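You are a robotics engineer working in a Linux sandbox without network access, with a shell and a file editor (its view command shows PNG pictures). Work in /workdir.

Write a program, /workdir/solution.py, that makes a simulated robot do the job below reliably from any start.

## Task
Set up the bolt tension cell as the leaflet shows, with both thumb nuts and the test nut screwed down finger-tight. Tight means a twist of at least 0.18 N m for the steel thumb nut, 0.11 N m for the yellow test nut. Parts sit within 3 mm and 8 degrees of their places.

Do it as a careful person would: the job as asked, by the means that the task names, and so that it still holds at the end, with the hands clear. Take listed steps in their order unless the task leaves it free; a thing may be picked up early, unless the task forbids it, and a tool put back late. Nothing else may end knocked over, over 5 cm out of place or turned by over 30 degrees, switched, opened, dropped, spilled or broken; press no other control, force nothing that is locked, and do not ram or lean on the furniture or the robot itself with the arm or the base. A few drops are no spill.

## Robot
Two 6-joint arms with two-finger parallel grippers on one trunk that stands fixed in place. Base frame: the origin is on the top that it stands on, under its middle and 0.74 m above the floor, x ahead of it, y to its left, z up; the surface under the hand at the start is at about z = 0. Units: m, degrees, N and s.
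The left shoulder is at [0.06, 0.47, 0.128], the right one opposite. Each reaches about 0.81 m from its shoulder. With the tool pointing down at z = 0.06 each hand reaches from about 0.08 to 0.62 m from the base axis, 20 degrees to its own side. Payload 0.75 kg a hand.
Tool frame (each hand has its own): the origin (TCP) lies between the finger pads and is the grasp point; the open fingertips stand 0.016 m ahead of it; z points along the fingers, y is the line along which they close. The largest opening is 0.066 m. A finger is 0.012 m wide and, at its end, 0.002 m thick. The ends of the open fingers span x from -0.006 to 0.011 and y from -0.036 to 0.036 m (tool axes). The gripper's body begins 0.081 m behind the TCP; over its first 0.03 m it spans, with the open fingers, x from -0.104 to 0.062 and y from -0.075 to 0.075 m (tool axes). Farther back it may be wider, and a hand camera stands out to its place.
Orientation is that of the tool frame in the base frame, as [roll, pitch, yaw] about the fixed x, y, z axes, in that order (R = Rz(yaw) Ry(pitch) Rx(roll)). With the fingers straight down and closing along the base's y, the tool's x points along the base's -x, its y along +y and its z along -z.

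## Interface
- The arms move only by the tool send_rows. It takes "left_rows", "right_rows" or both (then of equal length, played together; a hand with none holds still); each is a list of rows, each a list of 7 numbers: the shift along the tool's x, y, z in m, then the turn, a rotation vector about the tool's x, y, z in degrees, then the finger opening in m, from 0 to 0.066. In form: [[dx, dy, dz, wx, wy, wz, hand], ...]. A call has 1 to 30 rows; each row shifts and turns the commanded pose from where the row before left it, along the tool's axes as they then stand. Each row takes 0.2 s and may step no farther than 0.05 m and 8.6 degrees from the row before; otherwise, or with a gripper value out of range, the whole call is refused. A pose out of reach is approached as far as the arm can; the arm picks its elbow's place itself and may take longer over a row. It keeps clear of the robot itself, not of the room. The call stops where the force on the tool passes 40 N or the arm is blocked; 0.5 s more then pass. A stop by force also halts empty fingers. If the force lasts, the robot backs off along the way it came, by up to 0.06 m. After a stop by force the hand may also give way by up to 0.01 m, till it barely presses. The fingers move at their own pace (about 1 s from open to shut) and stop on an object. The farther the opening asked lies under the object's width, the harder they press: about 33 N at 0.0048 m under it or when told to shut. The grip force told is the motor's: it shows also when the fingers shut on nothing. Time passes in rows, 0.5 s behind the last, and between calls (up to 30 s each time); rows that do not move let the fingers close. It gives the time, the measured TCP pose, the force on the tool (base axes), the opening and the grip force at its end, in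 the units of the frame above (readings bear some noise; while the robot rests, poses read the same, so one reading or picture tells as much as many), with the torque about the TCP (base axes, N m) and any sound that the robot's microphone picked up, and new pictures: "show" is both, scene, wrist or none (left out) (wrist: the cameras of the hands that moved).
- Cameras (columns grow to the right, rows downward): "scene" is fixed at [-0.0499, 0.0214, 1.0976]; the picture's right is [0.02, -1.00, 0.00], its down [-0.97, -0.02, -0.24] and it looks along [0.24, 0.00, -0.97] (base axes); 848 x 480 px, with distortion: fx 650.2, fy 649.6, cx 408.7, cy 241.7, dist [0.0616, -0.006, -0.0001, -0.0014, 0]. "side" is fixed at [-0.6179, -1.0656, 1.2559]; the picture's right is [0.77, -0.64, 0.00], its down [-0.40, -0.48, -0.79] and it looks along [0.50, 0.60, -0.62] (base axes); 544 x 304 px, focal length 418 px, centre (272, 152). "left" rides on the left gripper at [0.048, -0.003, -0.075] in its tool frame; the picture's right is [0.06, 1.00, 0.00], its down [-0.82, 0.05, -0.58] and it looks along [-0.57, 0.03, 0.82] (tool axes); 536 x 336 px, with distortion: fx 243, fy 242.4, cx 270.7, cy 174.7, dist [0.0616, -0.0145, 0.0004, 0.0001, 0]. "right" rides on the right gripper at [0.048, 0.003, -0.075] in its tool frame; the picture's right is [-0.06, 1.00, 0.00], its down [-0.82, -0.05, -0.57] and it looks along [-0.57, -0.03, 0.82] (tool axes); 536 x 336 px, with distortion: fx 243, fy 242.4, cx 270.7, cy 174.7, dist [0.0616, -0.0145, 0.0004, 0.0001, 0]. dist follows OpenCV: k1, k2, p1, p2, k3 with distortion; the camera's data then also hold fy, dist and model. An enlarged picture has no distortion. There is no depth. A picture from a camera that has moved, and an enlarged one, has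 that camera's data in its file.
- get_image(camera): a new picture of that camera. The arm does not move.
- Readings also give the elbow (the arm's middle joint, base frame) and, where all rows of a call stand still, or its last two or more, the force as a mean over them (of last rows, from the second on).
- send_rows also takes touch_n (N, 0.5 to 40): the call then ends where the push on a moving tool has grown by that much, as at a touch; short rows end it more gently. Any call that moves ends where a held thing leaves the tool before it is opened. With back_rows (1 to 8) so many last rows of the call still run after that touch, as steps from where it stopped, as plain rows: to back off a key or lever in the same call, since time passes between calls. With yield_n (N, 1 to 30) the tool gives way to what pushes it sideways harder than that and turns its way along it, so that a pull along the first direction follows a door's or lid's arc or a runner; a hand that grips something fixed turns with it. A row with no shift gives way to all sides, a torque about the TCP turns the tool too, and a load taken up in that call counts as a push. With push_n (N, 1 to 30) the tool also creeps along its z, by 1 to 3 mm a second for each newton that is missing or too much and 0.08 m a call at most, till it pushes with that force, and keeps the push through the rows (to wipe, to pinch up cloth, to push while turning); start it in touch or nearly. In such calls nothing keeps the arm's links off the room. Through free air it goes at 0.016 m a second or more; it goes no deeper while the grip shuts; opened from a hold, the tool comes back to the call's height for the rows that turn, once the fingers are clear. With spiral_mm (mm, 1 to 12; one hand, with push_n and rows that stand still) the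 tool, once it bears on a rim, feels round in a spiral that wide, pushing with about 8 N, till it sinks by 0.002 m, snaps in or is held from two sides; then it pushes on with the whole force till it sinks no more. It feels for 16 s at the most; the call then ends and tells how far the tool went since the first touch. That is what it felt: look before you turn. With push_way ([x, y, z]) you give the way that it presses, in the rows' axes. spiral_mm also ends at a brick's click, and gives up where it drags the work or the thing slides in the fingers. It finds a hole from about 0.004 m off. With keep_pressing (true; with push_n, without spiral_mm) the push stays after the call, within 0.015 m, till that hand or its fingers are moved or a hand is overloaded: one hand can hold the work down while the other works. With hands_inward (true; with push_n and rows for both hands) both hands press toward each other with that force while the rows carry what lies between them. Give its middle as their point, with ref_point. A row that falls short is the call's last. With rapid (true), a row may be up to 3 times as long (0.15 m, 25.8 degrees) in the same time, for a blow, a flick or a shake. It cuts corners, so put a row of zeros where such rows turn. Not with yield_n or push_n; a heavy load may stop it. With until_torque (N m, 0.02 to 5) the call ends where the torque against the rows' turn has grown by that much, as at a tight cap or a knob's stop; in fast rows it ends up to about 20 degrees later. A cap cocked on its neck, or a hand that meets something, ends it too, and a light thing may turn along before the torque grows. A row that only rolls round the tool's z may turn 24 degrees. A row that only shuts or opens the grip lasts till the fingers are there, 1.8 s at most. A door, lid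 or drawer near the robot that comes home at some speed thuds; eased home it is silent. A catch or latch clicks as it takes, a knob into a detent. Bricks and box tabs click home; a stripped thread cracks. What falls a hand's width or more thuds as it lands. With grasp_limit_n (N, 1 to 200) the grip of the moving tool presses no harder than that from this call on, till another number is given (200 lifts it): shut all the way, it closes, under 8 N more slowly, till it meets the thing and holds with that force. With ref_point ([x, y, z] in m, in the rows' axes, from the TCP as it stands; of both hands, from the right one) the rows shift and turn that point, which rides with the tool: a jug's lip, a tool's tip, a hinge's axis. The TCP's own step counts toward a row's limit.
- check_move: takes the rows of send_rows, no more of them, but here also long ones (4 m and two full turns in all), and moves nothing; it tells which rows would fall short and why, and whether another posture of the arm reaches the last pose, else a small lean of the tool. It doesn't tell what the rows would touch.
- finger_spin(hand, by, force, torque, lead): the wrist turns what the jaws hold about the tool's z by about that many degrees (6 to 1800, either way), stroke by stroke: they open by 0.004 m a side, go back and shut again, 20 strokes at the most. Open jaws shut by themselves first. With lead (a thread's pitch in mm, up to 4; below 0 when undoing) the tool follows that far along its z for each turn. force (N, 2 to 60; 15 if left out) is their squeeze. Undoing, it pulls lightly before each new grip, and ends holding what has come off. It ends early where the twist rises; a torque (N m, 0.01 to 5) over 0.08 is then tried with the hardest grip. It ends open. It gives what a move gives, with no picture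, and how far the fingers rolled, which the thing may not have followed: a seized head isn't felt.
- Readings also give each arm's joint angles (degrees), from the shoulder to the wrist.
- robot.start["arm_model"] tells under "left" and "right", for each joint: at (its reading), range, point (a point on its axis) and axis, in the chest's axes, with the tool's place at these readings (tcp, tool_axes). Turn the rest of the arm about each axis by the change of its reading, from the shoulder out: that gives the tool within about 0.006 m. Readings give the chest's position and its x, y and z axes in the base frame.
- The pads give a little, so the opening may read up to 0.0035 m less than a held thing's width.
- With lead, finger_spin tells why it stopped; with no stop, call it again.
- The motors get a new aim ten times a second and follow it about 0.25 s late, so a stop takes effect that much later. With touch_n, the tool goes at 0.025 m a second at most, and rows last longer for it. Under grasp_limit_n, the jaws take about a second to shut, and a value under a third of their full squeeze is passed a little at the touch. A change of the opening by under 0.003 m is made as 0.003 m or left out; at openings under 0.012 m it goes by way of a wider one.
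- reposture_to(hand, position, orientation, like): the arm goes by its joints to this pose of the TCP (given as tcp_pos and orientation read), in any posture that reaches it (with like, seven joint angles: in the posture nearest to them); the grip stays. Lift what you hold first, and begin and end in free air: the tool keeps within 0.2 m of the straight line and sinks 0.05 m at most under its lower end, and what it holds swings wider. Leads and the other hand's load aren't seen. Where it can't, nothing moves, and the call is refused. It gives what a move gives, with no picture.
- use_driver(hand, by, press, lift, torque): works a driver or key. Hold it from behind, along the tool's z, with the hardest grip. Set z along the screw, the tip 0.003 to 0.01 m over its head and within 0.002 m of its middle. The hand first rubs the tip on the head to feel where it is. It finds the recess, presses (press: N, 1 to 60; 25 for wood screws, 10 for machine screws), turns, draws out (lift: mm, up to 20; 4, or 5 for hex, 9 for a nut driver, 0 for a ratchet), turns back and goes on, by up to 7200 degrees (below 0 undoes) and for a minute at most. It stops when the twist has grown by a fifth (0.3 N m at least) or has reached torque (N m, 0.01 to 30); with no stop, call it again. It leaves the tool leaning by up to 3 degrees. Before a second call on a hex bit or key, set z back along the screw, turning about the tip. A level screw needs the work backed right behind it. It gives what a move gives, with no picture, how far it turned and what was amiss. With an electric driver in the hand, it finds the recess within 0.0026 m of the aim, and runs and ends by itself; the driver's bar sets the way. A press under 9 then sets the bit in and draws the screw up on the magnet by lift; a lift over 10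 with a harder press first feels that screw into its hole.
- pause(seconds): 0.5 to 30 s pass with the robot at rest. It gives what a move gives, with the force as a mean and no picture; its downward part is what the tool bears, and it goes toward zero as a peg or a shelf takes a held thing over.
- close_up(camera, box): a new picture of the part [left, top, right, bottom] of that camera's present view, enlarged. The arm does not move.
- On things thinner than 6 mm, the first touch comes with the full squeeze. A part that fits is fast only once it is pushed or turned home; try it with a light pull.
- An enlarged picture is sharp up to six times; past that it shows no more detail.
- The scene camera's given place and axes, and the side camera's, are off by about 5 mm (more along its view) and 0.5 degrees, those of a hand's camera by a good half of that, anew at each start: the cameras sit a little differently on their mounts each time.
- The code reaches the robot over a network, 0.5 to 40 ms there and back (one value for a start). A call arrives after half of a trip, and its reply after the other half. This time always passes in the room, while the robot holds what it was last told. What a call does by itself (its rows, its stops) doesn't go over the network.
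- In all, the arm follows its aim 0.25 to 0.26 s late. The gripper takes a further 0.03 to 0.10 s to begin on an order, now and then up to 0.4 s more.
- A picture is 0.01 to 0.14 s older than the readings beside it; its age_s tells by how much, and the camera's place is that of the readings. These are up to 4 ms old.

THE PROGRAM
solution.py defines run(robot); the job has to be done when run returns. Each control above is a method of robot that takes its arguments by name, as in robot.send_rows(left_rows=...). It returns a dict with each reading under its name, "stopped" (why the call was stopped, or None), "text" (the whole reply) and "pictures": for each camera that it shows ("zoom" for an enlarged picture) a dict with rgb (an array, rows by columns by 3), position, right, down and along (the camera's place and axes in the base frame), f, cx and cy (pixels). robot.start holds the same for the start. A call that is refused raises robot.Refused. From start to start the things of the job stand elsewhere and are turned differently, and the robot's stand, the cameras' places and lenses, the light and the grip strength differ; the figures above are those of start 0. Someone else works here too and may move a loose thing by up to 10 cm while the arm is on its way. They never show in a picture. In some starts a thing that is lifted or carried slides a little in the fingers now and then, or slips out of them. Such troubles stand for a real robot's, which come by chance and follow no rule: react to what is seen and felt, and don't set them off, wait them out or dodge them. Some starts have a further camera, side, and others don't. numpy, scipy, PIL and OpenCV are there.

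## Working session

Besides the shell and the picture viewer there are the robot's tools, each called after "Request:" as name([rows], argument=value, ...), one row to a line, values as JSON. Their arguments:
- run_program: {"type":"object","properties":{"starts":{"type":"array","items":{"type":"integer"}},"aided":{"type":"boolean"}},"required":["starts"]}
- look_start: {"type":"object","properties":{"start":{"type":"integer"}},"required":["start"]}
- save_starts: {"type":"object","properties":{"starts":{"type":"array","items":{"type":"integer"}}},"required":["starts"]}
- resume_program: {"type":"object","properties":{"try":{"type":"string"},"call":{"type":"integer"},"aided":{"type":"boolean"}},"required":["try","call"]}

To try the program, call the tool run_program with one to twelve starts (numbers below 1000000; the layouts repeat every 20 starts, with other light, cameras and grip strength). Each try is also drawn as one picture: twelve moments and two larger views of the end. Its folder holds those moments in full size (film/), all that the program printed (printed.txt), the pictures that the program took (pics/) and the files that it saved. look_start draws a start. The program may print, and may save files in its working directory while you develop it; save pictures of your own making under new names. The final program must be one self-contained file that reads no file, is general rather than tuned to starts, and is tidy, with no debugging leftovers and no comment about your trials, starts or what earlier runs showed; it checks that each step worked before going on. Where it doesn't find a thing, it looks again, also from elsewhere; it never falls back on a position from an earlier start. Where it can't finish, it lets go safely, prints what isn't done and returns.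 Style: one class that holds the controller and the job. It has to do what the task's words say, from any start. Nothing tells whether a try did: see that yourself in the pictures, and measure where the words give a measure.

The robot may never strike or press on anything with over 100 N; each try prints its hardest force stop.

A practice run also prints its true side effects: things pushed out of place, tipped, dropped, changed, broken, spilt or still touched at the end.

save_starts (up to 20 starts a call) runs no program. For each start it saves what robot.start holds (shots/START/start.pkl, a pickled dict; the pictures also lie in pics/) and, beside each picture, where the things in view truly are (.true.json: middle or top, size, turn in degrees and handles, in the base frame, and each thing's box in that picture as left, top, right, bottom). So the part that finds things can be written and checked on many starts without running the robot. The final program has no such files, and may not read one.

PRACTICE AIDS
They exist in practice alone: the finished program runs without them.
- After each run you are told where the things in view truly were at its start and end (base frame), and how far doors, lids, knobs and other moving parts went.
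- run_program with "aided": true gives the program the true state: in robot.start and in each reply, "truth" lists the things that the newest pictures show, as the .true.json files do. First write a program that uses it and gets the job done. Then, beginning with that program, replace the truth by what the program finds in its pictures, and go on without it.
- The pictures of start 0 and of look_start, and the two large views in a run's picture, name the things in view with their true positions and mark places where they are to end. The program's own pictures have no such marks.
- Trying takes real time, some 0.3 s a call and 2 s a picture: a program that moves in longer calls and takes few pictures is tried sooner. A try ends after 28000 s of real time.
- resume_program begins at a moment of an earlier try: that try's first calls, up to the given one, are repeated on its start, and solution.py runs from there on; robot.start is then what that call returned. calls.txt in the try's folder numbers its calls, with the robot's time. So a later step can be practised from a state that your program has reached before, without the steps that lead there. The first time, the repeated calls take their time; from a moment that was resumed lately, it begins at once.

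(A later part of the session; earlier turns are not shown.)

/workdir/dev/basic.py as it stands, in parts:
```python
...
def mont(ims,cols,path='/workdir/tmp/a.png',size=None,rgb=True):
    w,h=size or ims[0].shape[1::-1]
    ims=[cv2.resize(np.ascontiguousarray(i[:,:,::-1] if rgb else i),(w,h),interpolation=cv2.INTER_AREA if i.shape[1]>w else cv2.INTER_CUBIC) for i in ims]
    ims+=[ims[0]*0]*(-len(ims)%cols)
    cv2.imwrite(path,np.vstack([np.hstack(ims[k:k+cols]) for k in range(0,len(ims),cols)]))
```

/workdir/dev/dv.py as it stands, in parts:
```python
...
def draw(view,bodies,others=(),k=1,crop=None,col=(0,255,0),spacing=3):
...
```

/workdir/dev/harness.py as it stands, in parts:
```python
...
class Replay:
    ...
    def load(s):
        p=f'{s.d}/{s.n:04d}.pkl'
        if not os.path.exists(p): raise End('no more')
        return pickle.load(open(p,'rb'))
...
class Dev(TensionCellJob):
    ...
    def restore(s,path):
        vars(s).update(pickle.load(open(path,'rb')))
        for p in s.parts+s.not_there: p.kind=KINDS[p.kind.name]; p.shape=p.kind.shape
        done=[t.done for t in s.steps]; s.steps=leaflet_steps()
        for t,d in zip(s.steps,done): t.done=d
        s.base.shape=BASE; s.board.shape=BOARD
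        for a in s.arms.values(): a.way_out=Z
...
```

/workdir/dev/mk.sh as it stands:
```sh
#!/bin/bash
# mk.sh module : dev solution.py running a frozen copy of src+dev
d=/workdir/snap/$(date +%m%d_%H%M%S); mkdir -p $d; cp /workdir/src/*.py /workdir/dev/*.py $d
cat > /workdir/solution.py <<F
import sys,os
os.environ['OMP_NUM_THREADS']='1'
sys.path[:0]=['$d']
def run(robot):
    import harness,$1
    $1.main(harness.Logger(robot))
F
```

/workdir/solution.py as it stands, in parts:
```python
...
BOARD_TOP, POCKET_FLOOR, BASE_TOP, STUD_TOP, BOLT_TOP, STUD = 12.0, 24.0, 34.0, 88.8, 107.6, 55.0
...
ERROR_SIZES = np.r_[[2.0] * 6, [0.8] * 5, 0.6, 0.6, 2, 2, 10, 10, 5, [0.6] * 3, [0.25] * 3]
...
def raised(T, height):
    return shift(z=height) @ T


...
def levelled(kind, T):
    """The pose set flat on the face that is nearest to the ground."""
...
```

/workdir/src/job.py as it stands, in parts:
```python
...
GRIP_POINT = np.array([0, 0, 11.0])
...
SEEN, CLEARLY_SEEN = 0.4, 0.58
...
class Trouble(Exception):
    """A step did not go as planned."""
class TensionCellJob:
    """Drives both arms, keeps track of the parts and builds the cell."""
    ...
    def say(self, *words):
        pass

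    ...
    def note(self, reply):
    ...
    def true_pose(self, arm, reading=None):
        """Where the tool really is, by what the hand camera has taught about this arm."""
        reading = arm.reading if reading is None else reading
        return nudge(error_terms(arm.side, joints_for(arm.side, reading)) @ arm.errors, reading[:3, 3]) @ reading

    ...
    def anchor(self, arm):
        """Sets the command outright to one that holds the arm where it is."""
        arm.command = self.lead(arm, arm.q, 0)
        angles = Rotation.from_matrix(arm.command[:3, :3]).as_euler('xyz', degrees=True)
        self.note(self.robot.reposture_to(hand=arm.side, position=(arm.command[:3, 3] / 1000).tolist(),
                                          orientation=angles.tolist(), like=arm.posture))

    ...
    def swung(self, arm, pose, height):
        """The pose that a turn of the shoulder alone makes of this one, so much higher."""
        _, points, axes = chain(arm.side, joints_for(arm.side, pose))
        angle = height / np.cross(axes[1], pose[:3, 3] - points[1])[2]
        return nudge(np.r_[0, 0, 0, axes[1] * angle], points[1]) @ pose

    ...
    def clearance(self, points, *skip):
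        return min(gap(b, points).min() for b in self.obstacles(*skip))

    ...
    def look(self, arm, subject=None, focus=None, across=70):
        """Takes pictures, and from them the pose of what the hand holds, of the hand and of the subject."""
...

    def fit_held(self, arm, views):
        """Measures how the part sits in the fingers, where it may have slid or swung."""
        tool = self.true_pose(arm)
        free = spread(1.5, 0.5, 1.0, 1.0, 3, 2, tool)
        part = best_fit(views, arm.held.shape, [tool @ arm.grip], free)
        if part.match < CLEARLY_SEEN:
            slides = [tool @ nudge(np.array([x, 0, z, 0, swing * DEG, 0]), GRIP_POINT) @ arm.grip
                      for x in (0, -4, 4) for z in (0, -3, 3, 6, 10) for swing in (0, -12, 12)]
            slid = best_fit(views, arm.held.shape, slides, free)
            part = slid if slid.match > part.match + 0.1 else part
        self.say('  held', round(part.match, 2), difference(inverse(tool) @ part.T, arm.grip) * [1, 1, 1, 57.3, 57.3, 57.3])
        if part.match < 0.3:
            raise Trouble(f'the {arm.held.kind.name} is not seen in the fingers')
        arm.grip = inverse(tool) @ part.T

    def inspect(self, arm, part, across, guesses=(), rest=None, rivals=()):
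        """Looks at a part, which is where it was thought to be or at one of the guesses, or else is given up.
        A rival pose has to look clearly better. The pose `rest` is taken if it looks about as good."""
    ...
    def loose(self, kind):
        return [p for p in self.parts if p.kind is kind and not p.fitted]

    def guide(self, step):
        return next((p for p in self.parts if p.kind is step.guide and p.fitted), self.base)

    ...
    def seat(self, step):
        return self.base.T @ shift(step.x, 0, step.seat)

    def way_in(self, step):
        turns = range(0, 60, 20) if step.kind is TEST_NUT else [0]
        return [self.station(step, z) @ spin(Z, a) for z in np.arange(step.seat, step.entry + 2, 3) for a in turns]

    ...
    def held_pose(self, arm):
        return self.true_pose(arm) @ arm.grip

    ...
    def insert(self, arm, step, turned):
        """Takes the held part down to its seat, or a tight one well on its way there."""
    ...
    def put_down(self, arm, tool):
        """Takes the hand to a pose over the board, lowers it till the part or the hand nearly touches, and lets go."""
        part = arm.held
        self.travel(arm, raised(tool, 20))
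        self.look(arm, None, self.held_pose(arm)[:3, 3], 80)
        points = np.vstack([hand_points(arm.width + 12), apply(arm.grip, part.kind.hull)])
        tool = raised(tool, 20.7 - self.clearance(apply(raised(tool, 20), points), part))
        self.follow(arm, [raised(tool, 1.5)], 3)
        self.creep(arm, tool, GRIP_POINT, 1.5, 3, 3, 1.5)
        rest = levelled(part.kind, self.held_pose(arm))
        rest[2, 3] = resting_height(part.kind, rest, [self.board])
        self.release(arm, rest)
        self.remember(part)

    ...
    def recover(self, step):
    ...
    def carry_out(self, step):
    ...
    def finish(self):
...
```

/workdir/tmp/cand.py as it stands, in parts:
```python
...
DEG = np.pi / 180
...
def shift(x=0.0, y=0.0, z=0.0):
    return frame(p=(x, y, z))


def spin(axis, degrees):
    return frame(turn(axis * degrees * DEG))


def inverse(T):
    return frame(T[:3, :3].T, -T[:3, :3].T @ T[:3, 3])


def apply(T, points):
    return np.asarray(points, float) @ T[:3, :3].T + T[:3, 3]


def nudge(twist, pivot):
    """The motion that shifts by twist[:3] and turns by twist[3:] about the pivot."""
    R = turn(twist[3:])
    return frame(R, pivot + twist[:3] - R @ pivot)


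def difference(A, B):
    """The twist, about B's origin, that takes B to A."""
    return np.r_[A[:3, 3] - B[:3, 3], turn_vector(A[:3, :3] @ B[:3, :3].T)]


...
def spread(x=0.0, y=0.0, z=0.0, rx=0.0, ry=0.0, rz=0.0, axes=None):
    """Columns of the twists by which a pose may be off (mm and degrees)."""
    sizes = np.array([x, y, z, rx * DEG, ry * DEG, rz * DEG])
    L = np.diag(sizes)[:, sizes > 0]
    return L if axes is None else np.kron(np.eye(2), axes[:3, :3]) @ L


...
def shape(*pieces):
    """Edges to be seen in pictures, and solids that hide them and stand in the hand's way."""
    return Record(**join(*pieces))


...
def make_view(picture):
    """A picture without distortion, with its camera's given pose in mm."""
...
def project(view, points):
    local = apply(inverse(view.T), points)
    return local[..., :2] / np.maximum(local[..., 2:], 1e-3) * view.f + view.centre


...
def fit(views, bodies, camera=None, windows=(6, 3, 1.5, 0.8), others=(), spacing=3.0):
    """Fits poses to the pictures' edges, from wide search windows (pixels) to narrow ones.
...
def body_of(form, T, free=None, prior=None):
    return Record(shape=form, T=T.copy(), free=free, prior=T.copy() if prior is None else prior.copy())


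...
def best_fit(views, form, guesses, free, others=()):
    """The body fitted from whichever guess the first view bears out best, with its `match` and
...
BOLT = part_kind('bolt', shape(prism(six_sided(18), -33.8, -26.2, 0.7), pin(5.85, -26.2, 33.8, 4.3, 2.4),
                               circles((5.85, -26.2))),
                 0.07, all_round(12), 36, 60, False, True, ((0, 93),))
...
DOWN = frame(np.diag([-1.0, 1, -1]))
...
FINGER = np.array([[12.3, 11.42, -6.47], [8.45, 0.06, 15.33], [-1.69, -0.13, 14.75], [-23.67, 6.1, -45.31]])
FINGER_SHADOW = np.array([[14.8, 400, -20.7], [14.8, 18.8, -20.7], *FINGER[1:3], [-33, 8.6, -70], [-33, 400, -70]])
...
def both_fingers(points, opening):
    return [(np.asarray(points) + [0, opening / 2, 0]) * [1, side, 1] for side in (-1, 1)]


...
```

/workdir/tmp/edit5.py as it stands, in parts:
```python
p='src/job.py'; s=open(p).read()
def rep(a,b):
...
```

```bash
cd /workdir && cat > tmp/t40.py <<'E'
from harness import *
import json
D='/workdir/runs/035_start518/pics/'
def pic(n):
    d=json.load(open(D+n+'.json')); d['rgb']=np.ascontiguousarray(cv2.imread(D+n+'.png')[...,::-1]); return d
given=pickle.load(open('/workdir/runs/032_start418/log/state_0106.pkl','rb'))['arms']['left'].given_mount
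shots=[]
for n,w in (('043',66),('045',40),('048',18)):
    v=make_view(pic(n+'_zoom')); v.T=given
    v.only=body_of(shape({'lines':[e for f in both_fingers(FINGER,w) for e in zip(f,f[1:])]}),np.eye(4)); shots.append(v)
cam=body_of(None,given,spread(3,3,3,.3,.3,.3)); fit(shots,[v.only for v in shots],cam,(10,8,5,3,2,1.2,.8)); mount=cam.T
def hv(n,width=10):
    view=make_view(pic(f'{n}_zoom')); view.T=mount
    shadow=np.zeros(view.rgb.shape[:2],np.uint8)
    for o in both_fingers(FINGER_SHADOW,max(width-1.5,0)): cv2.fillPoly(shadow,[np.clip(project(view,o),-3e4,3e4).astype(np.int32)],1)
    r=int(2+view.f/150); view.shadow=cv2.dilate(shadow,np.ones((2*r+1,)*2)); view.between=width/2-.5; view.hand=inverse(mount)
    return view
free=spread(1.5,.5,1,1,3,2)
g0=inverse(shift(0,0,BOLT.height/2-BOLT.depth+4.5)@DOWN@shift(-1.5,0,-11))
if __name__=='__main__':
    vs=[hv(152),hv(153)]
    p=best_fit(vs,BOLT.shape,[nudge(np.array([0,0,0,0,s*DEG,0]),GRIP_POINT)@g0@spin(Z,a) for a in (0,15,30,45) for s in(-20,-10,0,10,20)],free); g=p.T
    print(p.match,g)
    ims=[draw(vs[1],[p])]
    for a,b in((156,157),(162,163),(168,169)):
        vs=[hv(a),hv(b)]; t=time.time()
        G=[shift(0,0,z)@nudge(np.array([x,0,0,r*DEG,s*DEG,0]),GRIP_POINT)@g for x in(0,-4,4) for z in range(10,40,4) for s in(0,-12,12) for r in(0,-8,8,-16,16)]
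        G=[nudge(np.array([x,0,0,r*DEG,s*DEG,0]),GRIP_POINT)@shift(0,0,z)@g for x in(0,-4,4) for z in range(10,40,4) for s in(0,-12,12) for r in(0,-8,8,-16,16)]
        p=best_fit(vs,BOLT.shape,G,spread(2,1.5,2,4,4,5)); print(round(p.match,2),difference(p.T,g)*K,'top',apply(p.T,[0,0,33.8]),time.time()-t)
        ims.append(draw(vs[1],[p]))
    cv2.imwrite('/workdir/tmp/a.png',mont(ims,2)[...,::-1] if False else np.vstack([np.hstack([cv2.resize(i,(640,400)) for i in ims[k:k+2]]) for k in(0,2)])[...,::-1])
E
./py tmp/t40.py
```

```text
0.6500362826010333 [[-0.95  0.26 -0.18  1.83]
 [ 0.26  0.96  0.    0.03]
 [ 0.17 -0.05 -0.98 14.67]
 [ 0.    0.    0.    1.  ]]
0.69 [ -5.28   5.76  31.82 -10.76 -17.75   3.99] top [ 1.17 -0.54 13.61] 3.100266456604004
0.46 [ -3.12   5.58  31.9  -10.39 -14.47  -3.08] top [ 1.04 -0.36 13.38] 3.208418130874634
0.56 [ -1.87   6.5   29.97 -11.94 -12.24   5.81] top [ 1.5  -0.65 11.65] 3.16571044921875
```

View /workdir/tmp/a.png

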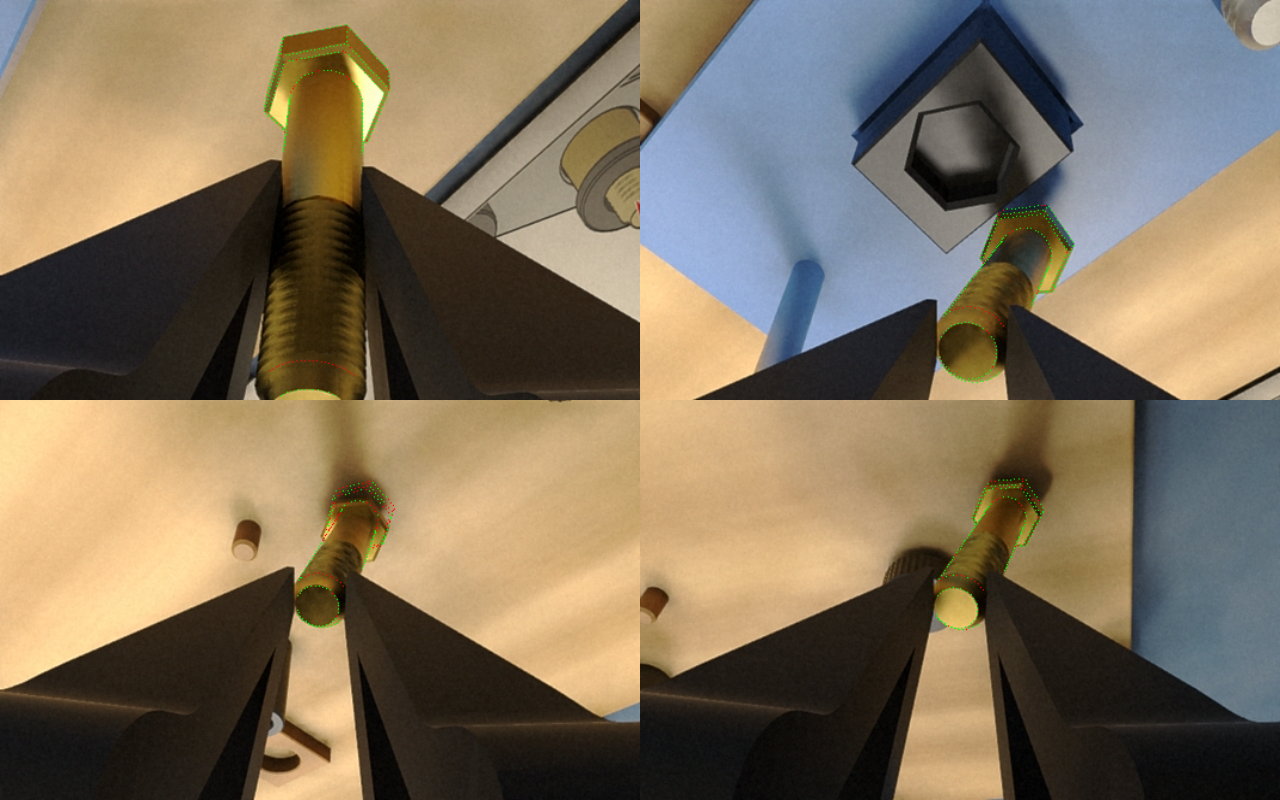

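```bash
cd /workdir && grep -l "not seen in the fingers" runs/*/printed.txt | tr '\n' ' '; echo; cp -r src src_old8; cat > tmp/edit6.py <<'E'
p='src/job.py'; s=open(p).read()
def rep(a,b):
    global s
    assert s.count(a)==1,(s.count(a),a)
    s=s.replace(a,b)
rep('''    def fit_held(self, arm, views):
        """Measures how the part sits in the fingers, where it may have slid or swung."""
''','''    def hanging(self, arm):
        """The grip if the held part has slid on till only the fingertips hold it."""
        return shift(z=max(GRIP_POINT[2] - apply(arm.grip, arm.held.kind.hull)[:, 2].min(), 0)) @ arm.grip

    def fit_held(self, arm, views):
        """Measures how the part sits in the fingers, where it may have slid or swung, even out to their tips."""
''')
rep('''            part = slid if slid.match > part.match + 0.1 else part
''','''            part = slid if slid.match > part.match + 0.1 else part
        if part.match < SEEN:
            far = (self.hanging(arm) - arm.grip)[2, 3]
            slides = [tool @ nudge(np.array([0, 0, 0, lean, swing, 0]) * DEG, GRIP_POINT) @ shift(z=z) @ arm.grip
                      for z in np.arange(far + 2, 0, -4) for lean in (0, -9, 9) for swing in (0, -12, 12, -24, 24)]
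            slid = best_fit(views, arm.held.shape, slides, spread(2, 1.5, 2, 4, 4, 5, tool))
            part = slid if slid.match > max(part.match + 0.1, SEEN) else part
''')
rep('''        """Takes the hand to a pose over the board, lowers it till the part or the hand nearly touches, and lets go."""
''','''        """Takes the hand to a pose over the board, lowers it till the part or the hand nearly touches, and lets go.
        A part that cannot be made out is taken to hang from the fingertips."""
''')
rep('''        self.look(arm, None, self.held_pose(arm)[:3, 3], 80)
        points =''','''        try:
            self.look(arm, None, self.held_pose(arm)[:3, 3], 80)
        except Trouble:
            arm.grip = self.hanging(arm)
        points =''')
open(p,'w').write(s)
E
python3 tmp/edit6.py; grep -n "def gap" -A22 src/core.py
cat > tmp/t41.py <<'E'
exec(open('/workdir/tmp/t40.py').read().split("if __name__")[0])
vs=[hv(152),hv(153)]
g=best_fit(vs,BOLT.shape,[nudge(np.array([0,0,0,0,s*DEG,0]),GRIP_POINT)@g0@spin(Z,a) for a in (0,15,30,45) for s in(-20,-10,0,10,20)],free).T
j=TensionCellJob.__new__(TensionCellJob); j.true_pose=lambda a:np.eye(4); j.say=print
for a in (156,162,168,173,183,194,241):
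    arm=Record(grip=g,held=Record(kind=BOLT,shape=BOLT.shape)); t=time.time()
    try: j.fit_held(arm,[hv(a),hv(a+1)])
    except Trouble as e: print(e)
    print(a,time.time()-t)
shots=[]
gr=pickle.load(open('/workdir/runs/032_start418/log/state_0106.pkl','rb'))['arms']['right'].given_mount
for n,w in (('077',66),('079',40),('081',18)):
    v=make_view(pic(n+'_zoom')); v.T=gr
    v.only=body_of(shape({'lines':[e for f in both_fingers(FINGER,w) for e in zip(f,f[1:])]}),np.eye(4)); shots.append(v)
cam=body_of(None,gr,spread(3,3,3,.3,.3,.3)); fit(shots,[v.only for v in shots],cam,(10,8,5,3,2,1.2,.8))
pickle.dump(dict(left=mount,right=cam.T,grip=g),open('/workdir/tmp/m518.pkl','wb'))
E
./py tmp/t41.py; grep -n checkpoint runs/032_start418/say.txt | head -4
```

```text
runs/035_start518/printed.txt 
  held 0.52 [ -6.22   5.07  31.7  -12.18 -15.75   3.65]
156 1.618891716003418
  held 0.48 [ -1.54   5.43  29.97 -10.34 -13.97  -6.49]
162 1.600792407989502
  held -0.01 [ 1.41 -0.24 -0.08  0.91  5.07 -1.1 ]
the bolt is not seen in the fingers
168 1.603656530380249
  held 0.0 [ 0.33  0.33 -0.28 -0.67  3.16  1.83]
the bolt is not seen in the fingers
173 1.6421053409576416
  held -0.03 [ 1.41  0.51 -0.23  0.22  5.02 -0.39]
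the bolt is not seen in the fingers
183 1.5862014293670654
  held -0.02 [ 1.08  0.05  0.26  0.48  5.62 -1.48]
the bolt is not seen in the fingers
194 1.5883452892303467
  held -0.01 [-0.4   0.13 -1.4  -0.44  1.51  0.37]
the bolt is not seen in the fingers
241 1.5745995044708252
50:[80] == checkpoint holder t 146.6 cpu 53
74:[106] == checkpoint bolt t 182.5 cpu 58
89:[124] == checkpoint recover t 216.5 cpu 61
137:[176] == checkpoint ring t 277.9 cpu 70
```

```bash
cd /workdir && python3 - <<'E'
p='src/job.py'; s=open(p).read()
a="for z in np.arange(far + 2, 0, -4) for lean in (0, -9, 9) for swing in (0, -12, 12, -24, 24)]"
b="for z in np.arange(far + 3, 0, -3) for lean in range(-12, 13, 6) for swing in range(-24, 25, 6)]"
assert s.count(a)==1; open(p,'w').write(s.replace(a,b))
E
./py tmp/t41.py; grep -n "def gap" -A22 src/*.py | head -40; sed -n 74,135p runs/032_start418/say.txt | cut -c1-170
```

```text
  held 0.69 [ -5.29   5.76  31.85 -10.76 -17.75   4.01]
156 4.989375114440918
  held 0.44 [ -2.76   5.68  31.46 -10.32 -13.81   2.04]
162 5.16799259185791
  held 0.56 [ -1.96   6.52  30.2  -11.96 -12.16   5.99]
168 5.166962385177612
  held 0.0 [ 0.33  0.33 -0.28 -0.67  3.16  1.83]
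the bolt is not seen in the fingers
173 5.085719347000122
  held 0.57 [ -2.26   6.52  30.05 -12.03 -12.88   5.93]
183 5.07193922996521
  held -0.02 [ 1.08  0.05  0.26  0.48  5.62 -1.48]
the bolt is not seen in the fingers
194 5.178080320358276
  held 0.54 [ -3.49   6.35  30.31 -11.76 -14.83   5.66]
241 5.305090665817261
src/robot_model.py:162:def gap(body, points):
src/robot_model.py-163-    """The distance of each point from a body's solids, holes left aside; below zero inside."""
src/robot_model.py-164-    local = apply(inverse(body.T), points)
src/robot_model.py-165-    return np.min([np.maximum(outside(outer, local), np.maximum(z0 - local[..., 2], local[..., 2] - z1))
src/robot_model.py-166-                   for z0, z1, outer, _ in body.shape.solids], 0)
[106] == checkpoint bolt t 182.5 cpu 58
[106] plan bolt direct left 0.39 [-53.95  43.4   55.99  -0.57  70.63   3.22] [-64.82  38.84  58.87   3.49  72.89 -20.33] [311.03 -36.19  73.8 ]
[113]   look left 0.78 1208 [-0.11 -0.37 -0.18  0.14  0.01  0.17] [0.09 0.25 0.11 0.09 0.05 0.04]
[113]   inspect bolt 0.66 [ 0.02 -0.01 -0.01 -0.   -0.02  0.02]
[113]   rival 0.4 3.5 9.1 10
[116]   look left 0.76 1195 [-0.04 -0.15  0.18 -0.01 -0.13 -0.04] [0.14 0.2  0.11 0.1  0.09 0.06]
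[116]   inspect bolt 0.62 [-0.03  0.03  0.09 -0.02 -0.02 -0.04]
[116]    creep [ 0.19  0.59  1.16 -0.19  0.04  0.07] 0.69
[117]    creep [ 0.93  0.07 -2.27  0.03 -0.27  0.19] 1.85
[118]    creep [ 0.24 -0.47  1.21  0.08  0.02  0.01] 1.0
[118]  grasp miss [-0.08  0.54 -1.21 -0.09  0.01 -0.01]
[119]  width 10.9 12
[122]   held 0.66 [ 0.13  0.02  0.26  0.    0.21 -0.23]
[122]   look left 0.86 431 [ 0.18 -0.22 -0.18  0.04 -0.05  0.09] [0.1  0.2  0.12 0.14 0.09 0.06]
[124] !! recover  None
[124] == checkpoint recover t 216.5 cpu 61
[129]   look left 0.86 1765 [-0.2  -0.18 -0.27  0.    0.13  0.09] [0.09 0.13 0.1  0.06 0.04 0.03]
[129]   in the cell 0.18 [311.27 -33.46  74.08]
[131] board [311.54 -35.98   0.  ] (0.8062433780309769, 826)
[132]    still thumb nut 0.75
[133]    still sleeve 0.9
[134]    still bush 0.77
[135]    still sleeve 0.88
[136]    still test nut 0.75
[137]    still washer 0.92
[138]    still ring 0.87
[139]    still plate 0.87
[140]    still thumb nut 0.8
[141]    blob [196.01 -14.  ] False None
[142]    blob [308. -34.] False None
[143]    blob [381.99  -6.  ] False ('bolt', 0.83, np.float64(5.24), 0)
[143]  found bolt [383.43  -5.9   45.8 ] 0 0.83
[143] plan bolt direct right 0.41 [54.67 39.8  62.57  1.37 67.72 -7.72] [ 58.84  25.11  82.39   3.07  62.9  -17.09] [311.03 -36.19  73.8 ]
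[148]   look right 0.73 1247 [-0.44 -0.08  0.55 -0.35 -0.09  0.02] [0.11 0.16 0.11 0.08 0.06 0.05]
[148]   inspect bolt 0.57 [-0.02 -0.02  0.04  0.01 -0.03  0.01]
[148]   rival 0.31 1.5 7.1 9
[151]   look right 0.68 1414 [-0.03  0.08  0.15 -0.   -0.04 -0.02] [0.06 0.12 0.08 0.08 0.04 0.05]
[151]   inspect bolt 0.61 [-0.01 -0.02  0.04  0.01 -0.02 -0.02]
[151]    creep [ 0.55  1.86  3.   -0.04  0.06  0.61] 2.08
[152]    creep [-0.11 -0.15 -0.16 -0.51  0.28  0.2 ] 0.28
[153]    creep [-0.06  0.17 -0.5   0.13 -0.01  0.01] 0.4
[153]  grasp miss [ 0.02 -0.17  0.5  -0.12  0.05 -0.01]
[154]  width 10.9 12
[157]   held 0.61 [-0.16 -0.09  0.42  0.02  0.11  0.06]
[157]   look right 0.85 537 [-0.21  0.09  0.29 -0.11 -0.05 -0.1 ] [0.07 0.12 0.1  0.07 0.07 0.06]
[161]   held 0.7 [ 0.24  0.09 -0.33 -0.08 -0.2  -0.77]
[161]   look right 0.8 1631 [-0.14 -0.11 -0.72  0.13  0.09  0.01] [0.08 0.07 0.06 0.05 0.04 0.03]
[164]   held 0.64 [ 0.76 -0.04 -1.29  0.01 -0.92  0.28]
[164]   look right 0.79 1783 [ 0.01 -0.06 -0.01  0.01  0.01  0.07] [0.05 0.05 0.05 0.04 0.04 0.04]
[164]    creep [ 0.04  0.84 -2.08 -1.06  0.39  0.27] 1.07
[164]    creep [ 0.04  0.84 -2.08 -1.06  0.39  0.27] 1.07
[165]    creep [ 0.09 -0.15  1.   -1.19  0.15  1.03] 0.55
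[167]   held 0.62 [ 0.27  0.07 -0.66  0.16 -0.26  0.05]
[167]   look right 0.79 1794 [ 0.06  0.12 -0.12 -0.01 -0.    0.04] [0.05 0.05 0.04 0.04 0.03 0.04]
[167]    creep [ 0.06 -0.05  0.48 -1.39  0.38  1.07] 0.56
[168]   dipped [-0.55 -1.48 -4.9   0.71 -0.2  -1.13]
[169]   pressed [ 0.1  -0.08  1.79  0.29 -0.04  0.1 ] [-2.9, -4.6, 2.6]
[170]   pushed [ 0.56  1.25  1.87  1.01 -0.43  0.03] [-2.8, -2.5, 19.2]
[171]   wiggled [ 0.62  1.37  0.12  1.26 -0.53 -0.7 ] [-1.9, -2.2, 15.1]
[176]   look right 0.75 2421 [-0.02 -0.4   0.    0.11  0.07 -0.03] [0.08 0.08 0.07 0.04 0.04 0.03]
[176]   inspect bolt 0.7 [-0.    0.    0.02  0.02 -0.   -0.13]
[176]   resting 0.7 [-0.01 -0.03  0.07  0.03  0.    0.04]
```

```bash
cd /workdir && python3 - <<'E'
p='src/job.py'; s=open(p).read()
a="        tool = raised(tool, 20.7 - self.clearance(apply(raised(tool, 20), points), part))\n"
b="        tool = raised(tool, max(BOARD_TOP - apply(tool, points)[:, 2].min(), 0))\n"+a
assert s.count(a)==1; open(p,'w').write(s.replace(a,b))
E
cat > dev/slid.py <<'E'
"""resumes 035_start518 after the bolt slid (call 128); BLIND hides the slid bolt from the search"""
from harness import *
BLIND=False
class Slid(Dev):
    blind=BLIND
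    def fit_held(s,arm,views):
        if s.blind: s.say('  blind'); raise Trouble('the bolt is not seen in the fingers')
        super().fit_held(arm,views)
    def release(s,*a,**k):
        s.blind=False; super().release(*a,**k)
def main(robot):
    now=robot.start; robot.start=pickle.load(open('/workdir/runs/032_start418/log/0000.pkl','rb'))[2]
    m=pickle.load(open('/workdir/tmp/m518.pkl','rb'))
    import json
    for side in('left','right'):
        robot.start['pictures'][side].update(json.load(open(f'/workdir/runs/035_start518/pics/000_{side}.json')))
    j=Slid(robot); j.restore('/workdir/runs/032_start418/log/state_0106.pkl'); j.note(now); j.overview=None
    for side,a in j.arms.items():
        a.mount=m[side]; a.errors=a.errors*0; a.doubt=np.diag(ERROR_SIZES**2); a.seen_at=None; a.lag=a.lag*0; a.parked=side=='right'; a.command=a.reading
    arm=j.arms['left']; arm.opening=0; bolt=j.loose(BOLT)[0]; arm.held=bolt; arm.grip=m['grip']
    step=j.steps[1]
    try:
        j.anchor(j.arms['right']); j.anchor(arm)
        arm.held=None; keep=j.parts; j.parts=[p for p in keep if p is not bolt]; j.look(arm); j.look(arm); j.parts=keep; arm.held=bolt
        try:
            turned=min((spin(Z,a) for a in range(0,360,60)),key=lambda t:np.linalg.norm(difference(j.seat(step)@t@inverse(arm.grip),j.true_pose(arm))[3:]))
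            j.look(arm,j.guide(step),j.seat(step)[:3,3],80)
            j.insert(arm,step,turned); rest=levelled(BOLT,j.held_pose(arm)); rest[2,3]=step.seat; j.release(arm,rest,j.way_in(step))
        except Trouble as e:
            print('first:',e)
            try: j.recover(step)
            except Trouble as e: print('second:',e); j.recover(step)
        try: j.carry_out(step)
        except Trouble as e: print('Giving up',e)
        j.finish()
    except Exception:
        j.say(traceback.format_exc()); raise
E
dev/mk.sh slid; cp solution.py tmp/stub_slid.py
```

```text
(no output)
```

Request:
resume_program(try="035_start518", call=128)

```text
start 518: the program ran to its end; ended at 295 s after 62 calls; force stops 0; side effects: none; picture: runs/036_start518/film.png
truly, at the start (base frame, m): bolt head holder middle [0.213, -0.015, 0.024], turned 162.0 degrees; yellow test bolt middle [0.399, 0.001, 0.046], turned -42.0 degrees; load cell ring middle [0.452, 0.217, 0.019], turned -4.0 degrees; cell spacer sleeve middle [0.312, 0.164, 0.031], turned -19.0 degrees; cell spacer sleeve middle [0.218, -0.215, 0.031], turned -35.0 degrees; bearing plate middle [0.365, -0.235, 0.025], turned -90.0 degrees; brass bolt bush middle [0.333, 0.353, 0.024], turned -179.0 degrees; hardened washer middle [0.27, -0.185, 0.023], turned -90.0 degrees; steel thumb nut middle [0.28, 0.294, 0.02], turned -153.0 degrees; steel thumb nut middle [0.189, -0.295, 0.02], turned -151.0 degrees; yellow test nut middle [0.454, -0.298, 0.009], turned 89.0 degrees; tension cell base middle [0.31, -0.035, 0.05], turned -90.0 degrees; tension cell work board middle [0.31, -0.035, 0.013], turned -90.0 degrees; tension cell leaflet middle [0.545, -0.035, 0.133], turned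 -90.0 degrees
truly, at the end (base frame, m): bolt head holder middle [0.31, -0.035, 0.036], turned 90.0 degrees; yellow test bolt middle [0.31, -0.035, 0.074], turned -30.0 degrees; load cell ring middle [0.452, 0.217, 0.019], turned -4.0 degrees; cell spacer sleeve middle [0.312, 0.164, 0.031], turned -19.0 degrees; cell spacer sleeve middle [0.218, -0.215, 0.031], turned -35.0 degrees; bearing plate middle [0.365, -0.235, 0.025], turned -90.0 degrees; brass bolt bush middle [0.333, 0.353, 0.024], turned -179.0 degrees; hardened washer middle [0.27, -0.185, 0.023], turned -90.0 degrees; steel thumb nut middle [0.28, 0.294, 0.02], turned -153.0 degrees; steel thumb nut middle [0.189, -0.295, 0.02], turned -151.0 degrees; yellow test nut middle [0.454, -0.298, 0.009], turned 89.0 degrees; orange cloth middle [0.279, -0.532, 0.022], its own corners [[0.346, -0.505, 0.017], [0.326, -0.617, 0.022], [0.333, -0.561, 0.052], [0.242, -0.446, 0.001]], 22% lying open
first: a pose is out of the left arm's reach
Not done: ring, sleeve, sleeve, plate, thumb nut, thumb nut, bush, washer, test nut
```

```bash
cd /workdir && sed -i 's/^BLIND=False/BLIND=True/' dev/slid.py && dev/mk.sh slid
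```

```text
(no output)
```

Request:
resume_program(try="035_start518", call=128)

```text
start 518: the program ran to its end; ended at 349 s after 94 calls; force stops 0; side effects: none; picture: runs/037_start518/film.png
truly, at the start (base frame, m): bolt head holder middle [0.213, -0.015, 0.024], turned 162.0 degrees; yellow test bolt middle [0.399, 0.001, 0.046], turned -42.0 degrees; load cell ring middle [0.452, 0.217, 0.019], turned -4.0 degrees; cell spacer sleeve middle [0.312, 0.164, 0.031], turned -19.0 degrees; cell spacer sleeve middle [0.218, -0.215, 0.031], turned -35.0 degrees; bearing plate middle [0.365, -0.235, 0.025], turned -90.0 degrees; brass bolt bush middle [0.333, 0.353, 0.024], turned -179.0 degrees; hardened washer middle [0.27, -0.185, 0.023], turned -90.0 degrees; steel thumb nut middle [0.28, 0.294, 0.02], turned -153.0 degrees; steel thumb nut middle [0.189, -0.295, 0.02], turned -151.0 degrees; yellow test nut middle [0.454, -0.298, 0.009], turned 89.0 degrees; tension cell base middle [0.31, -0.035, 0.05], turned -90.0 degrees; tension cell work board middle [0.31, -0.035, 0.013], turned -90.0 degrees; tension cell leaflet middle [0.545, -0.035, 0.133], turned -90.0 degrees
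truly, at the end (base frame, m): bolt head holder middle [0.31, -0.035, 0.036], turned 90.0 degrees; yellow test bolt middle [0.31, -0.035, 0.074], turned 90.0 degrees; load cell ring middle [0.452, 0.217, 0.019], turned -4.0 degrees; cell spacer sleeve middle [0.319, 0.193, 0.021], turned -13.0 degrees; cell spacer sleeve middle [0.218, -0.215, 0.031], turned -35.0 degrees; bearing plate middle [0.365, -0.235, 0.025], turned -90.0 degrees; brass bolt bush middle [0.333, 0.353, 0.024], turned -179.0 degrees; hardened washer middle [0.27, -0.185, 0.023], turned -90.0 degrees; steel thumb nut middle [0.28, 0.294, 0.02], turned -153.0 degrees; steel thumb nut middle [0.189, -0.295, 0.02], turned -151.0 degrees; yellow test nut middle [0.454, -0.298, 0.009], turned 89.0 degrees; orange cloth middle [0.279, -0.532, 0.022], its own corners [[0.346, -0.505, 0.017], [0.326, -0.617, 0.022], [0.333, -0.561, 0.052], [0.242, -0.446, 0.001]], 22% lying open
first: the bolt is not seen in the fingers
second: the bolt is not where it was expected
Not done: ring, sleeve, sleeve, plate, thumb nut, thumb nut, bush, washer, test nut
```

```bash
cd /workdir && cp final_033.py solution.py; for r in runs/036_start518 runs/037_start518; do echo == $r; cut -c1-170 $r/say.txt | grep -v "creep\|still"; done
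```

```text
== runs/036_start518
[3]   look left 0.8 790 [ 9.02  5.65 -4.72  5.   -2.79 -5.08] [0.09 0.09 0.11 0.06 0.05 0.05]
[4]   look left 0.79 790 [-0.02  0.06 -0.03  0.01 -0.01  0.  ] [0.09 0.09 0.11 0.06 0.05 0.05]
[6]   held 0.7 [ -5.39   5.76  31.9  -10.76 -17.82   4.3 ]
[6]   look left 0.82 1850 [ 0.18 -0.05 -0.01  0.    0.09  0.02] [0.04 0.04 0.06 0.03 0.03 0.03]
[10]   held 0.69 [ 0.25 -0.09 -0.41  0.2   0.03 -0.15]
[10]   look left 0.84 1874 [-1.05  1.36 -0.81  0.18  0.1   0.14] [0.07 0.06 0.06 0.03 0.04 0.02]
[10] !! recover  None
[10] == checkpoint recover t 224.6 cpu 8
[15]   held 0.67 [ 0.1  -0.06 -0.24  0.19 -0.01 -0.08]
[15]   look left 0.83 918 [-0.36 -0.63 -2.27  0.62 -0.05 -0.38] [0.17 0.14 0.09 0.05 0.1  0.05]
[22]   look left 0.8 1248 [ 0.07 -0.6  -0.04  0.1   0.09 -0.03] [0.19 0.12 0.11 0.04 0.09 0.04]
[22]   inspect bolt 0.71 [ 0.01  0.01 -0.01  0.01 -0.    0.01]
[22]   resting 0.7 [ 0.14 -0.07 -0.69 -0.02  0.07 -0.08]
[22]  released bolt [-272.22  -12.63   45.81    0.26    0.26   88.86]
[22]  found bolt [299.53 236.07  45.81] 0 0.82
[24] board [317.94 -27.99   0.  ] (0.7727239490261825, 684)
[34] == checkpoint bolt t 248.2 cpu 12
[34] plan bolt direct left 0.32 [-44.25  -0.84 125.95  -0.19  45.13   2.28] [-62.86  38.55  59.38  -2.24  72.31  12.88] [311.03 -36.19  73.8 ]
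[38]   look left 0.78 896 [ 1.11  0.5   0.22  0.22  0.51 -0.16] [0.12 0.15 0.09 0.06 0.06 0.04]
[38]   inspect bolt 0.64 [-0.04  0.1   0.17  0.02 -0.    0.05]
[38]   rival 0.33 1.8 8.8 10
[41]   look left 0.74 909 [ 0.39 -0.29 -0.03  0.12  0.15  0.03] [0.09 0.13 0.1  0.06 0.06 0.06]
[41]   inspect bolt 0.64 [-0.04  0.06  0.15 -0.01 -0.02  0.02]
[42]  grasp miss [-0.42  0.33  1.27 -0.23  0.05 -0.01]
[43]  width 10.6 12
[46]   held 0.6 [-0.4   0.01  0.11  0.07  0.15  0.04]
[46]   look left 0.79 204 [-0.39  0.71  0.16 -0.25 -0.08  0.22] [0.13 0.24 0.27 0.1  0.09 0.13]
[50]   held 0.7 [-0.1  -0.01  0.21 -0.    0.2  -0.06]
[50]   look left 0.85 1869 [ 0.28  0.18  0.11 -0.01 -0.02 -0.12] [0.07 0.07 0.06 0.04 0.04 0.03]
[53]   held 0.69 [-0.07 -0.08  0.07 -0.19  0.04 -0.1 ]
[53]   look left 0.84 2161 [ 0.06  0.07 -0.54 -0.02  0.03 -0.07] [0.04 0.04 0.04 0.04 0.03 0.03]
[54]   dipped [ 0.44  0.73 -1.81 -0.05 -0.05  0.01]
[55]   pressed [-0.06 -0.07 -0.93 -0.28 -0.01 -0.  ] [0.3, -0.9, 6.9]
[60]   look left 0.83 2671 [ 0.06 -0.16  0.16 -0.09  0.03  0.06] [0.07 0.07 0.06 0.04 0.04 0.03]
[60]   inspect bolt 0.71 [-0.01  0.01 -0.    0.02  0.02 -0.14]
[60]   resting 0.72 [ 0.01 -0.06 -0.11  0.04  0.    0.05]
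[60]  released bolt [-0.13 -0.13 73.81 -0.08 -0.   59.74]
== runs/037_start518
[3]   look left 0.8 790 [ 9.02  5.74 -4.71  5.   -2.8  -5.07] [0.09 0.09 0.11 0.06 0.06 0.05]
[4]   look left 0.8 790 [-0.02  0.06 -0.05  0.01 -0.01 -0.01] [0.09 0.09 0.11 0.06 0.05 0.05]
[6]   blind
[6] !! recover  None
[6] == checkpoint recover t 214.9 cpu 2
[11]   blind
[20]   look left 0.33 1073 [ 3.99 -1.28  0.74  0.6   0.9  -0.35] [0.15 0.17 0.12 0.07 0.07 0.04]
[20]   look left 0.33 1057 [ 4.13 -1.6   0.73  0.74  0.95 -0.39] [0.13 0.15 0.11 0.06 0.07 0.04]
[20]   inspect bolt -0.02 [ 5.28 -1.81 -0.68  0.71 -2.75 -1.02]
[20]   resting -0.05 [-1.6   0.01 -1.65 -0.68  3.22  2.41]
[20] !! recover  None
[20] == checkpoint recover t 233.1 cpu 4
[25] board [317.92 -27.94   0.  ] (0.7738089680173179, 684)
[35]    blob [322.   195.98] False ('sleeve', 0.71, np.float64(4.08), 90)
[35]  found sleeve [320.5  191.71  20.95] 90 0.71
[36]    blob [431.98 351.96] False None
[37]    blob [ 224.01 -447.95] False None
[38]    blob [240.01 259.97] False ('bolt', 0.61, np.float64(3.43), 93)
[38]  found bolt [253.64 250.57  19.58] 93 0.61
[38] == checkpoint bolt t 244.3 cpu 8
[38] plan bolt move left 7.77 [-73.23  -5.45 151.84  74.42  36.16  78.59] [-54.23  21.37 113.46 -86.26  39.49 120.25] [236.16  -5.88  49.8 ]
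[43]   look left 0.73 914 [ 4.04 -3.45  0.68 -0.12 -0.13 -0.04] [0.21 0.29 0.27 0.23 0.14 0.08]
[43]   inspect bolt 0.57 [-0.01 -0.01 -0.01  0.01 -0.    0.01]
[43]   rival 0.56 7.1 7.3 92
[46]   look left 0.72 854 [ 0.13 -0.18  0.3   0.13  0.03 -0.04] [0.15 0.26 0.26 0.18 0.11 0.12]
[46]   inspect bolt 0.55 [ 0.02 -0.    0.01  0.08  0.06  0.01]
[47]  grasp miss [-1.36  0.45 -0.4  -0.32 -0.27  0.25]
[48]  width 10.9 12
[51]   held 0.63 [ 0.24 -0.88  1.72 -0.16 -0.65  0.17]
[51]   look left 0.78 587 [-0.41 -0.06 -0.56 -0.12  0.08 -0.06] [0.15 0.25 0.23 0.16 0.1  0.09]
[56]   held 0.66 [-0.05  0.11  0.44  0.05 -0.62 -0.37]
[56]   look left 0.77 2008 [-1.75  1.92 -2.07  0.29 -0.2  -0.27] [0.04 0.08 0.05 0.02 0.03 0.02]
[64]   look left 0.73 2656 [-0.26  0.4  -0.07 -0.14  0.03 -0.01] [0.05 0.08 0.04 0.02 0.03 0.02]
[64]   inspect bolt 0.43 [ 0.05  0.21  1.69  0.07  0.05 -0.01]
[64]   resting 0.49 [ 0.03  0.13 -7.22  0.17 -0.03 -0.  ]
[64]  released bolt [-30.19 -75.53  45.76   0.02  -0.02   0.23]
[64]  found bolt [235.62  -5.69  45.76] 0 0.61
[64] plan bolt direct right 0.01 [69.26 32.58 74.82 -0.02 72.61  9.28] [59.94 32.03 70.23  0.   77.74  0.18] [311.03 -36.19  73.8 ]
[71]   look right 0.79 1905 [  4.3  -10.49  -0.86  -1.54   2.67  -1.48] [0.08 0.11 0.05 0.05 0.04 0.03]
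[71]   inspect bolt 0.58 [-0.   -0.    0.    0.    0.    0.01]
[71]   rival 0.21 -0.9 6.9 11
[74]   look right 0.76 1662 [ 0.15 -0.01  0.26  0.06 -0.1   0.09] [0.07 0.14 0.07 0.06 0.05 0.04]
[74]   inspect bolt 0.58 [-0.01 -0.01  0.03  0.   -0.01 -0.03]
[75]  grasp miss [ 0.24  0.63  0.    0.06 -0.01 -0.1 ]
[76]  width 10.9 12
[79]   held 0.59 [ 0.16 -0.03 -0.06 -0.36  0.05 -0.84]
[79]   look right 0.89 711 [ 0.13  0.08 -0.24 -0.07  0.07 -0.09] [0.07 0.11 0.05 0.08 0.05 0.04]
[83]   held 0.68 [ 0.53 -0.   -0.76 -0.01 -0.58 -0.03]
[83]   look right 0.82 1542 [0.1  0.41 0.38 0.23 0.07 0.01] [0.07 0.1  0.08 0.07 0.04 0.04]
[86]   held 0.7 [ 0.09  0.01 -0.22 -0.02  0.06 -0.17]
[86]   look right 0.8 1604 [ 0.34  0.03 -0.06  0.04  0.04  0.08] [0.05 0.06 0.06 0.06 0.04 0.04]
[87]   dipped [-0.42 -0.66 -2.58 -0.26  0.42  0.17]
[88]   pressed [ 0.19  0.14  0.78  0.21 -0.13 -0.19] [-1.0, 0.4, 13.8]
[93]   look right 0.78 2338 [-0.21 -0.03  0.01  0.02  0.    0.01] [0.08 0.1  0.08 0.06 0.04 0.03]
[93]   inspect bolt 0.71 [-0.   -0.3   1.49  0.18 -0.73 -0.15]
[93]   resting 0.74 [ 0.45  0.88 -2.22 -0.08  0.76  0.63]
[93]  released bolt [-0.34 -0.09 73.81 -0.01  0.05  0.44]
```

```bash
cd /workdir && cat > tmp/edit7.py <<'E'
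import re
p='src/job.py'; s=open(p).read()
def rep(a,b):
    global s
    assert s.count(a)==1,(s.count(a),a)
    s=s.replace(a,b)
i=s.index('    def hanging(self, arm):'); k=s.index('    def fit_held(')
s=s[:i]+'''    def hanging(self, arm, back=0):
        """The grip if the held part has slid down till only the fingertips hold it, or `back` less far."""
        tool, part = self.true_pose(arm), self.held_pose(arm)
        slide = apply(part, arm.held.kind.hull)[:, 2].max() - apply(tool, GRIP_POINT)[2]
        return inverse(tool) @ raised(part, back - max(slide, 0))

'''+s[k:]
rep('''        """Measures how the part sits in the fingers, where it may have slid or swung, even out to their tips."""
''','''        """Measures how the part sits in the fingers, where it may have slid or swung, even out to their tips.
        A part that cannot be made out is taken to hang from there, which keeps it off the other things."""
''')
i=s.index('            far = (self.hanging(arm)'); k=s.index('            slid = best_fit(views, arm.held.shape, slides, spread(2, 1.5')
s=s[:i]+'''            grips = [self.hanging(arm, back) for back in np.arange(-3, arm.held.kind.depth, 3)]
            slides = [tool @ nudge(np.array([0, 0, 0, lean, swing, 0]) * DEG, GRIP_POINT) @ grip
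                      for grip in grips for lean in range(-12, 13, 6) for swing in range(-24, 25, 6)]
'''+s[k:]
rep('''        if part.match < 0.3:
            raise''','''        if part.match < 0.3:
            arm.grip = self.hanging(arm)
            raise''')
rep('''        """Takes the hand to a pose over the board, lowers it till the part or the hand nearly touches, and lets go.
        A part that cannot be made out is taken to hang from the fingertips."""
''','''        """Takes the hand to a pose over the board, lowers it till the part or the hand nearly touches, and lets go."""
''')
rep('''        try:
            self.look(arm, None, self.held_pose(arm)[:3, 3], 80)
        except Trouble:
            arm.grip = self.hanging(arm)
''','''        with suppress(Trouble):
            self.look(arm, None, self.held_pose(arm)[:3, 3], 80)
''')
open(p,'w').write(s)
E
python3 tmp/edit7.py; grep -n "^import\|^from" src/core.py; cat dev/build.py
```

```text
1:from itertools import islice, product
2:from types import SimpleNamespace as Record
4:import cv2
5:import numpy as np
6:from scipy.spatial.transform import Rotation
"""build.py [out]: concatenates src into one self-contained file without the say lines"""
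import sys,re,ast
head=open('/workdir/src/head.txt').read()
out=[head.rstrip('\n')+'\n']
for k,name in enumerate(('core','shapes','robot_model','finder','job')):
    s=open(f'/workdir/src/{name}.py').read()
    s=re.sub(r'^from (core|shapes|robot_model|finder) import \*\n','',s,flags=re.M).lstrip('\n')
    s=s.replace("    def say(self, *words):\n        pass\n\n","")
    s=re.sub(r'^\s*self\.say\(.*\n','',s,flags=re.M)
    out.append(s.rstrip('\n')+'\n')
text=out[0]+'\n'+'\n\n'.join(out[1:])
ast.parse(text); assert 'self.say' not in text and 'robot.last' not in text
open(sys.argv[1] if len(sys.argv)>1 else '/workdir/solution.py','w').write(text)
print(len(text.splitlines()),'lines, longest',max(map(len,text.splitlines())))
```

```bash
cd /workdir && sed -i '1i from contextlib import suppress' src/core.py && cat > tmp/t41.py <<'E'
exec(open('/workdir/tmp/t40.py').read().split("if __name__")[0])
g=pickle.load(open('/workdir/tmp/m518.pkl','rb'))['grip']; tool=inverse(g)
j=TensionCellJob.__new__(TensionCellJob); j.true_pose=lambda a:tool; j.say=print
def hw(n):
    v=hv(n); v.T=tool@v.T; return v
for a in (152,156,162,168,173,183,194,241):
    arm=Record(grip=g,held=Record(kind=BOLT,shape=BOLT.shape)); t=time.time()
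    for k in range(2):
        try: j.fit_held(arm,[hw(a),hw(a+1)]); break
        except Trouble as e: print(e)
    print(a,round(time.time()-t,1),'top',apply(arm.grip,[0,0,33.8]))
arm=Record(grip=g,held=Record(kind=BOLT,shape=BOLT.shape)); arm.grip=j.hanging(arm); j.fit_held(arm,[hw(152),hw(153)]); print('back',difference(arm.grip,g)*K)
E
./py tmp/t41.py; dev/mk.sh slid
```

```text
  held 0.65 [-0.06  0.    0.1  -0.01  0.05  0.  ]
152 0.1 top [ -4.23   0.03 -18.5 ]
  held 0.69 [ -5.28   5.75  31.81 -10.76 -17.76   3.96]
156 5.2 top [ 1.17 -0.54 13.6 ]
  held 0.48 [ -1.34   5.38  29.55 -10.31 -14.13  -7.76]
162 5.3 top [ 2.41 -0.35 10.97]
  held 0.56 [ -1.81   6.49  29.84 -11.93 -12.28   5.82]
168 5.1 top [ 1.58 -0.66 11.52]
  held 0.56 [ -2.04   6.44  29.9  -11.86 -12.68   5.71]
173 5.1 top [ 1.57 -0.65 11.58]
  held 0.57 [ -2.16   6.51  29.81 -12.01 -12.96   5.87]
183 5.1 top [ 1.62 -0.67 11.51]
  held 0.57 [ -2.42   6.45  29.94 -11.92 -13.29   5.75]
194 5.1 top [ 1.55 -0.66 11.64]
  held 0.55 [ -3.27   6.31  29.8  -11.72 -14.95   5.7 ]
241 5.1 top [ 1.66 -0.64 11.54]
  held 0.65 [ -5.29   0.   -29.37  -0.     0.01  -0.02]
back [-0.02  0.    0.03 -0.    0.01 -0.02]
```

```bash
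cd /workdir && sed -i "s/if s.blind: s.say('  blind'); raise/if s.blind: s.say('  blind'); arm.grip=s.hanging(arm); raise/" dev/slid.py && dev/mk.sh slid && grep -n "BLIND=\|s.blind:" dev/slid.py
```

```text
3:BLIND=True
7:        if s.blind: s.say('  blind'); arm.grip=s.hanging(arm); raise Trouble('the bolt is not seen in the fingers')
```

Request:
resume_program(try="035_start518", call=128)

```text
start 518: the program ran to its end; ended at 354 s after 99 calls; force stops 0; side effects: none; picture: runs/038_start518/film.png
truly, at the start (base frame, m): bolt head holder middle [0.213, -0.015, 0.024], turned 162.0 degrees; yellow test bolt middle [0.399, 0.001, 0.046], turned -42.0 degrees; load cell ring middle [0.452, 0.217, 0.019], turned -4.0 degrees; cell spacer sleeve middle [0.312, 0.164, 0.031], turned -19.0 degrees; cell spacer sleeve middle [0.218, -0.215, 0.031], turned -35.0 degrees; bearing plate middle [0.365, -0.235, 0.025], turned -90.0 degrees; brass bolt bush middle [0.333, 0.353, 0.024], turned -179.0 degrees; hardened washer middle [0.27, -0.185, 0.023], turned -90.0 degrees; steel thumb nut middle [0.28, 0.294, 0.02], turned -153.0 degrees; steel thumb nut middle [0.189, -0.295, 0.02], turned -151.0 degrees; yellow test nut middle [0.454, -0.298, 0.009], turned 89.0 degrees; tension cell base middle [0.31, -0.035, 0.05], turned -90.0 degrees; tension cell work board middle [0.31, -0.035, 0.013], turned -90.0 degrees; tension cell leaflet middle [0.545, -0.035, 0.133], turned -90.0 degrees
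truly, at the end (base frame, m): bolt head holder middle [0.31, -0.035, 0.036], turned 90.0 degrees; yellow test bolt middle [0.31, -0.034, 0.074], turned 90.0 degrees; load cell ring middle [0.452, 0.217, 0.019], turned -4.0 degrees; cell spacer sleeve middle [0.312, 0.164, 0.031], turned -19.0 degrees; cell spacer sleeve middle [0.218, -0.215, 0.031], turned -35.0 degrees; bearing plate middle [0.365, -0.235, 0.025], turned -90.0 degrees; brass bolt bush middle [0.333, 0.353, 0.024], turned -179.0 degrees; hardened washer middle [0.27, -0.185, 0.023], turned -90.0 degrees; steel thumb nut middle [0.28, 0.294, 0.02], turned -153.0 degrees; steel thumb nut middle [0.189, -0.295, 0.02], turned -151.0 degrees; yellow test nut middle [0.454, -0.298, 0.009], turned 89.0 degrees; orange cloth middle [0.279, -0.532, 0.022], its own corners [[0.346, -0.505, 0.017], [0.326, -0.617, 0.022], [0.333, -0.561, 0.052], [0.242, -0.446, 0.001]], 22% lying open
first: the bolt is not seen in the fingers
second: the bolt is not where it was expected
Not done: ring, sleeve, sleeve, plate, thumb nut, thumb nut, bush, washer, test nut
```

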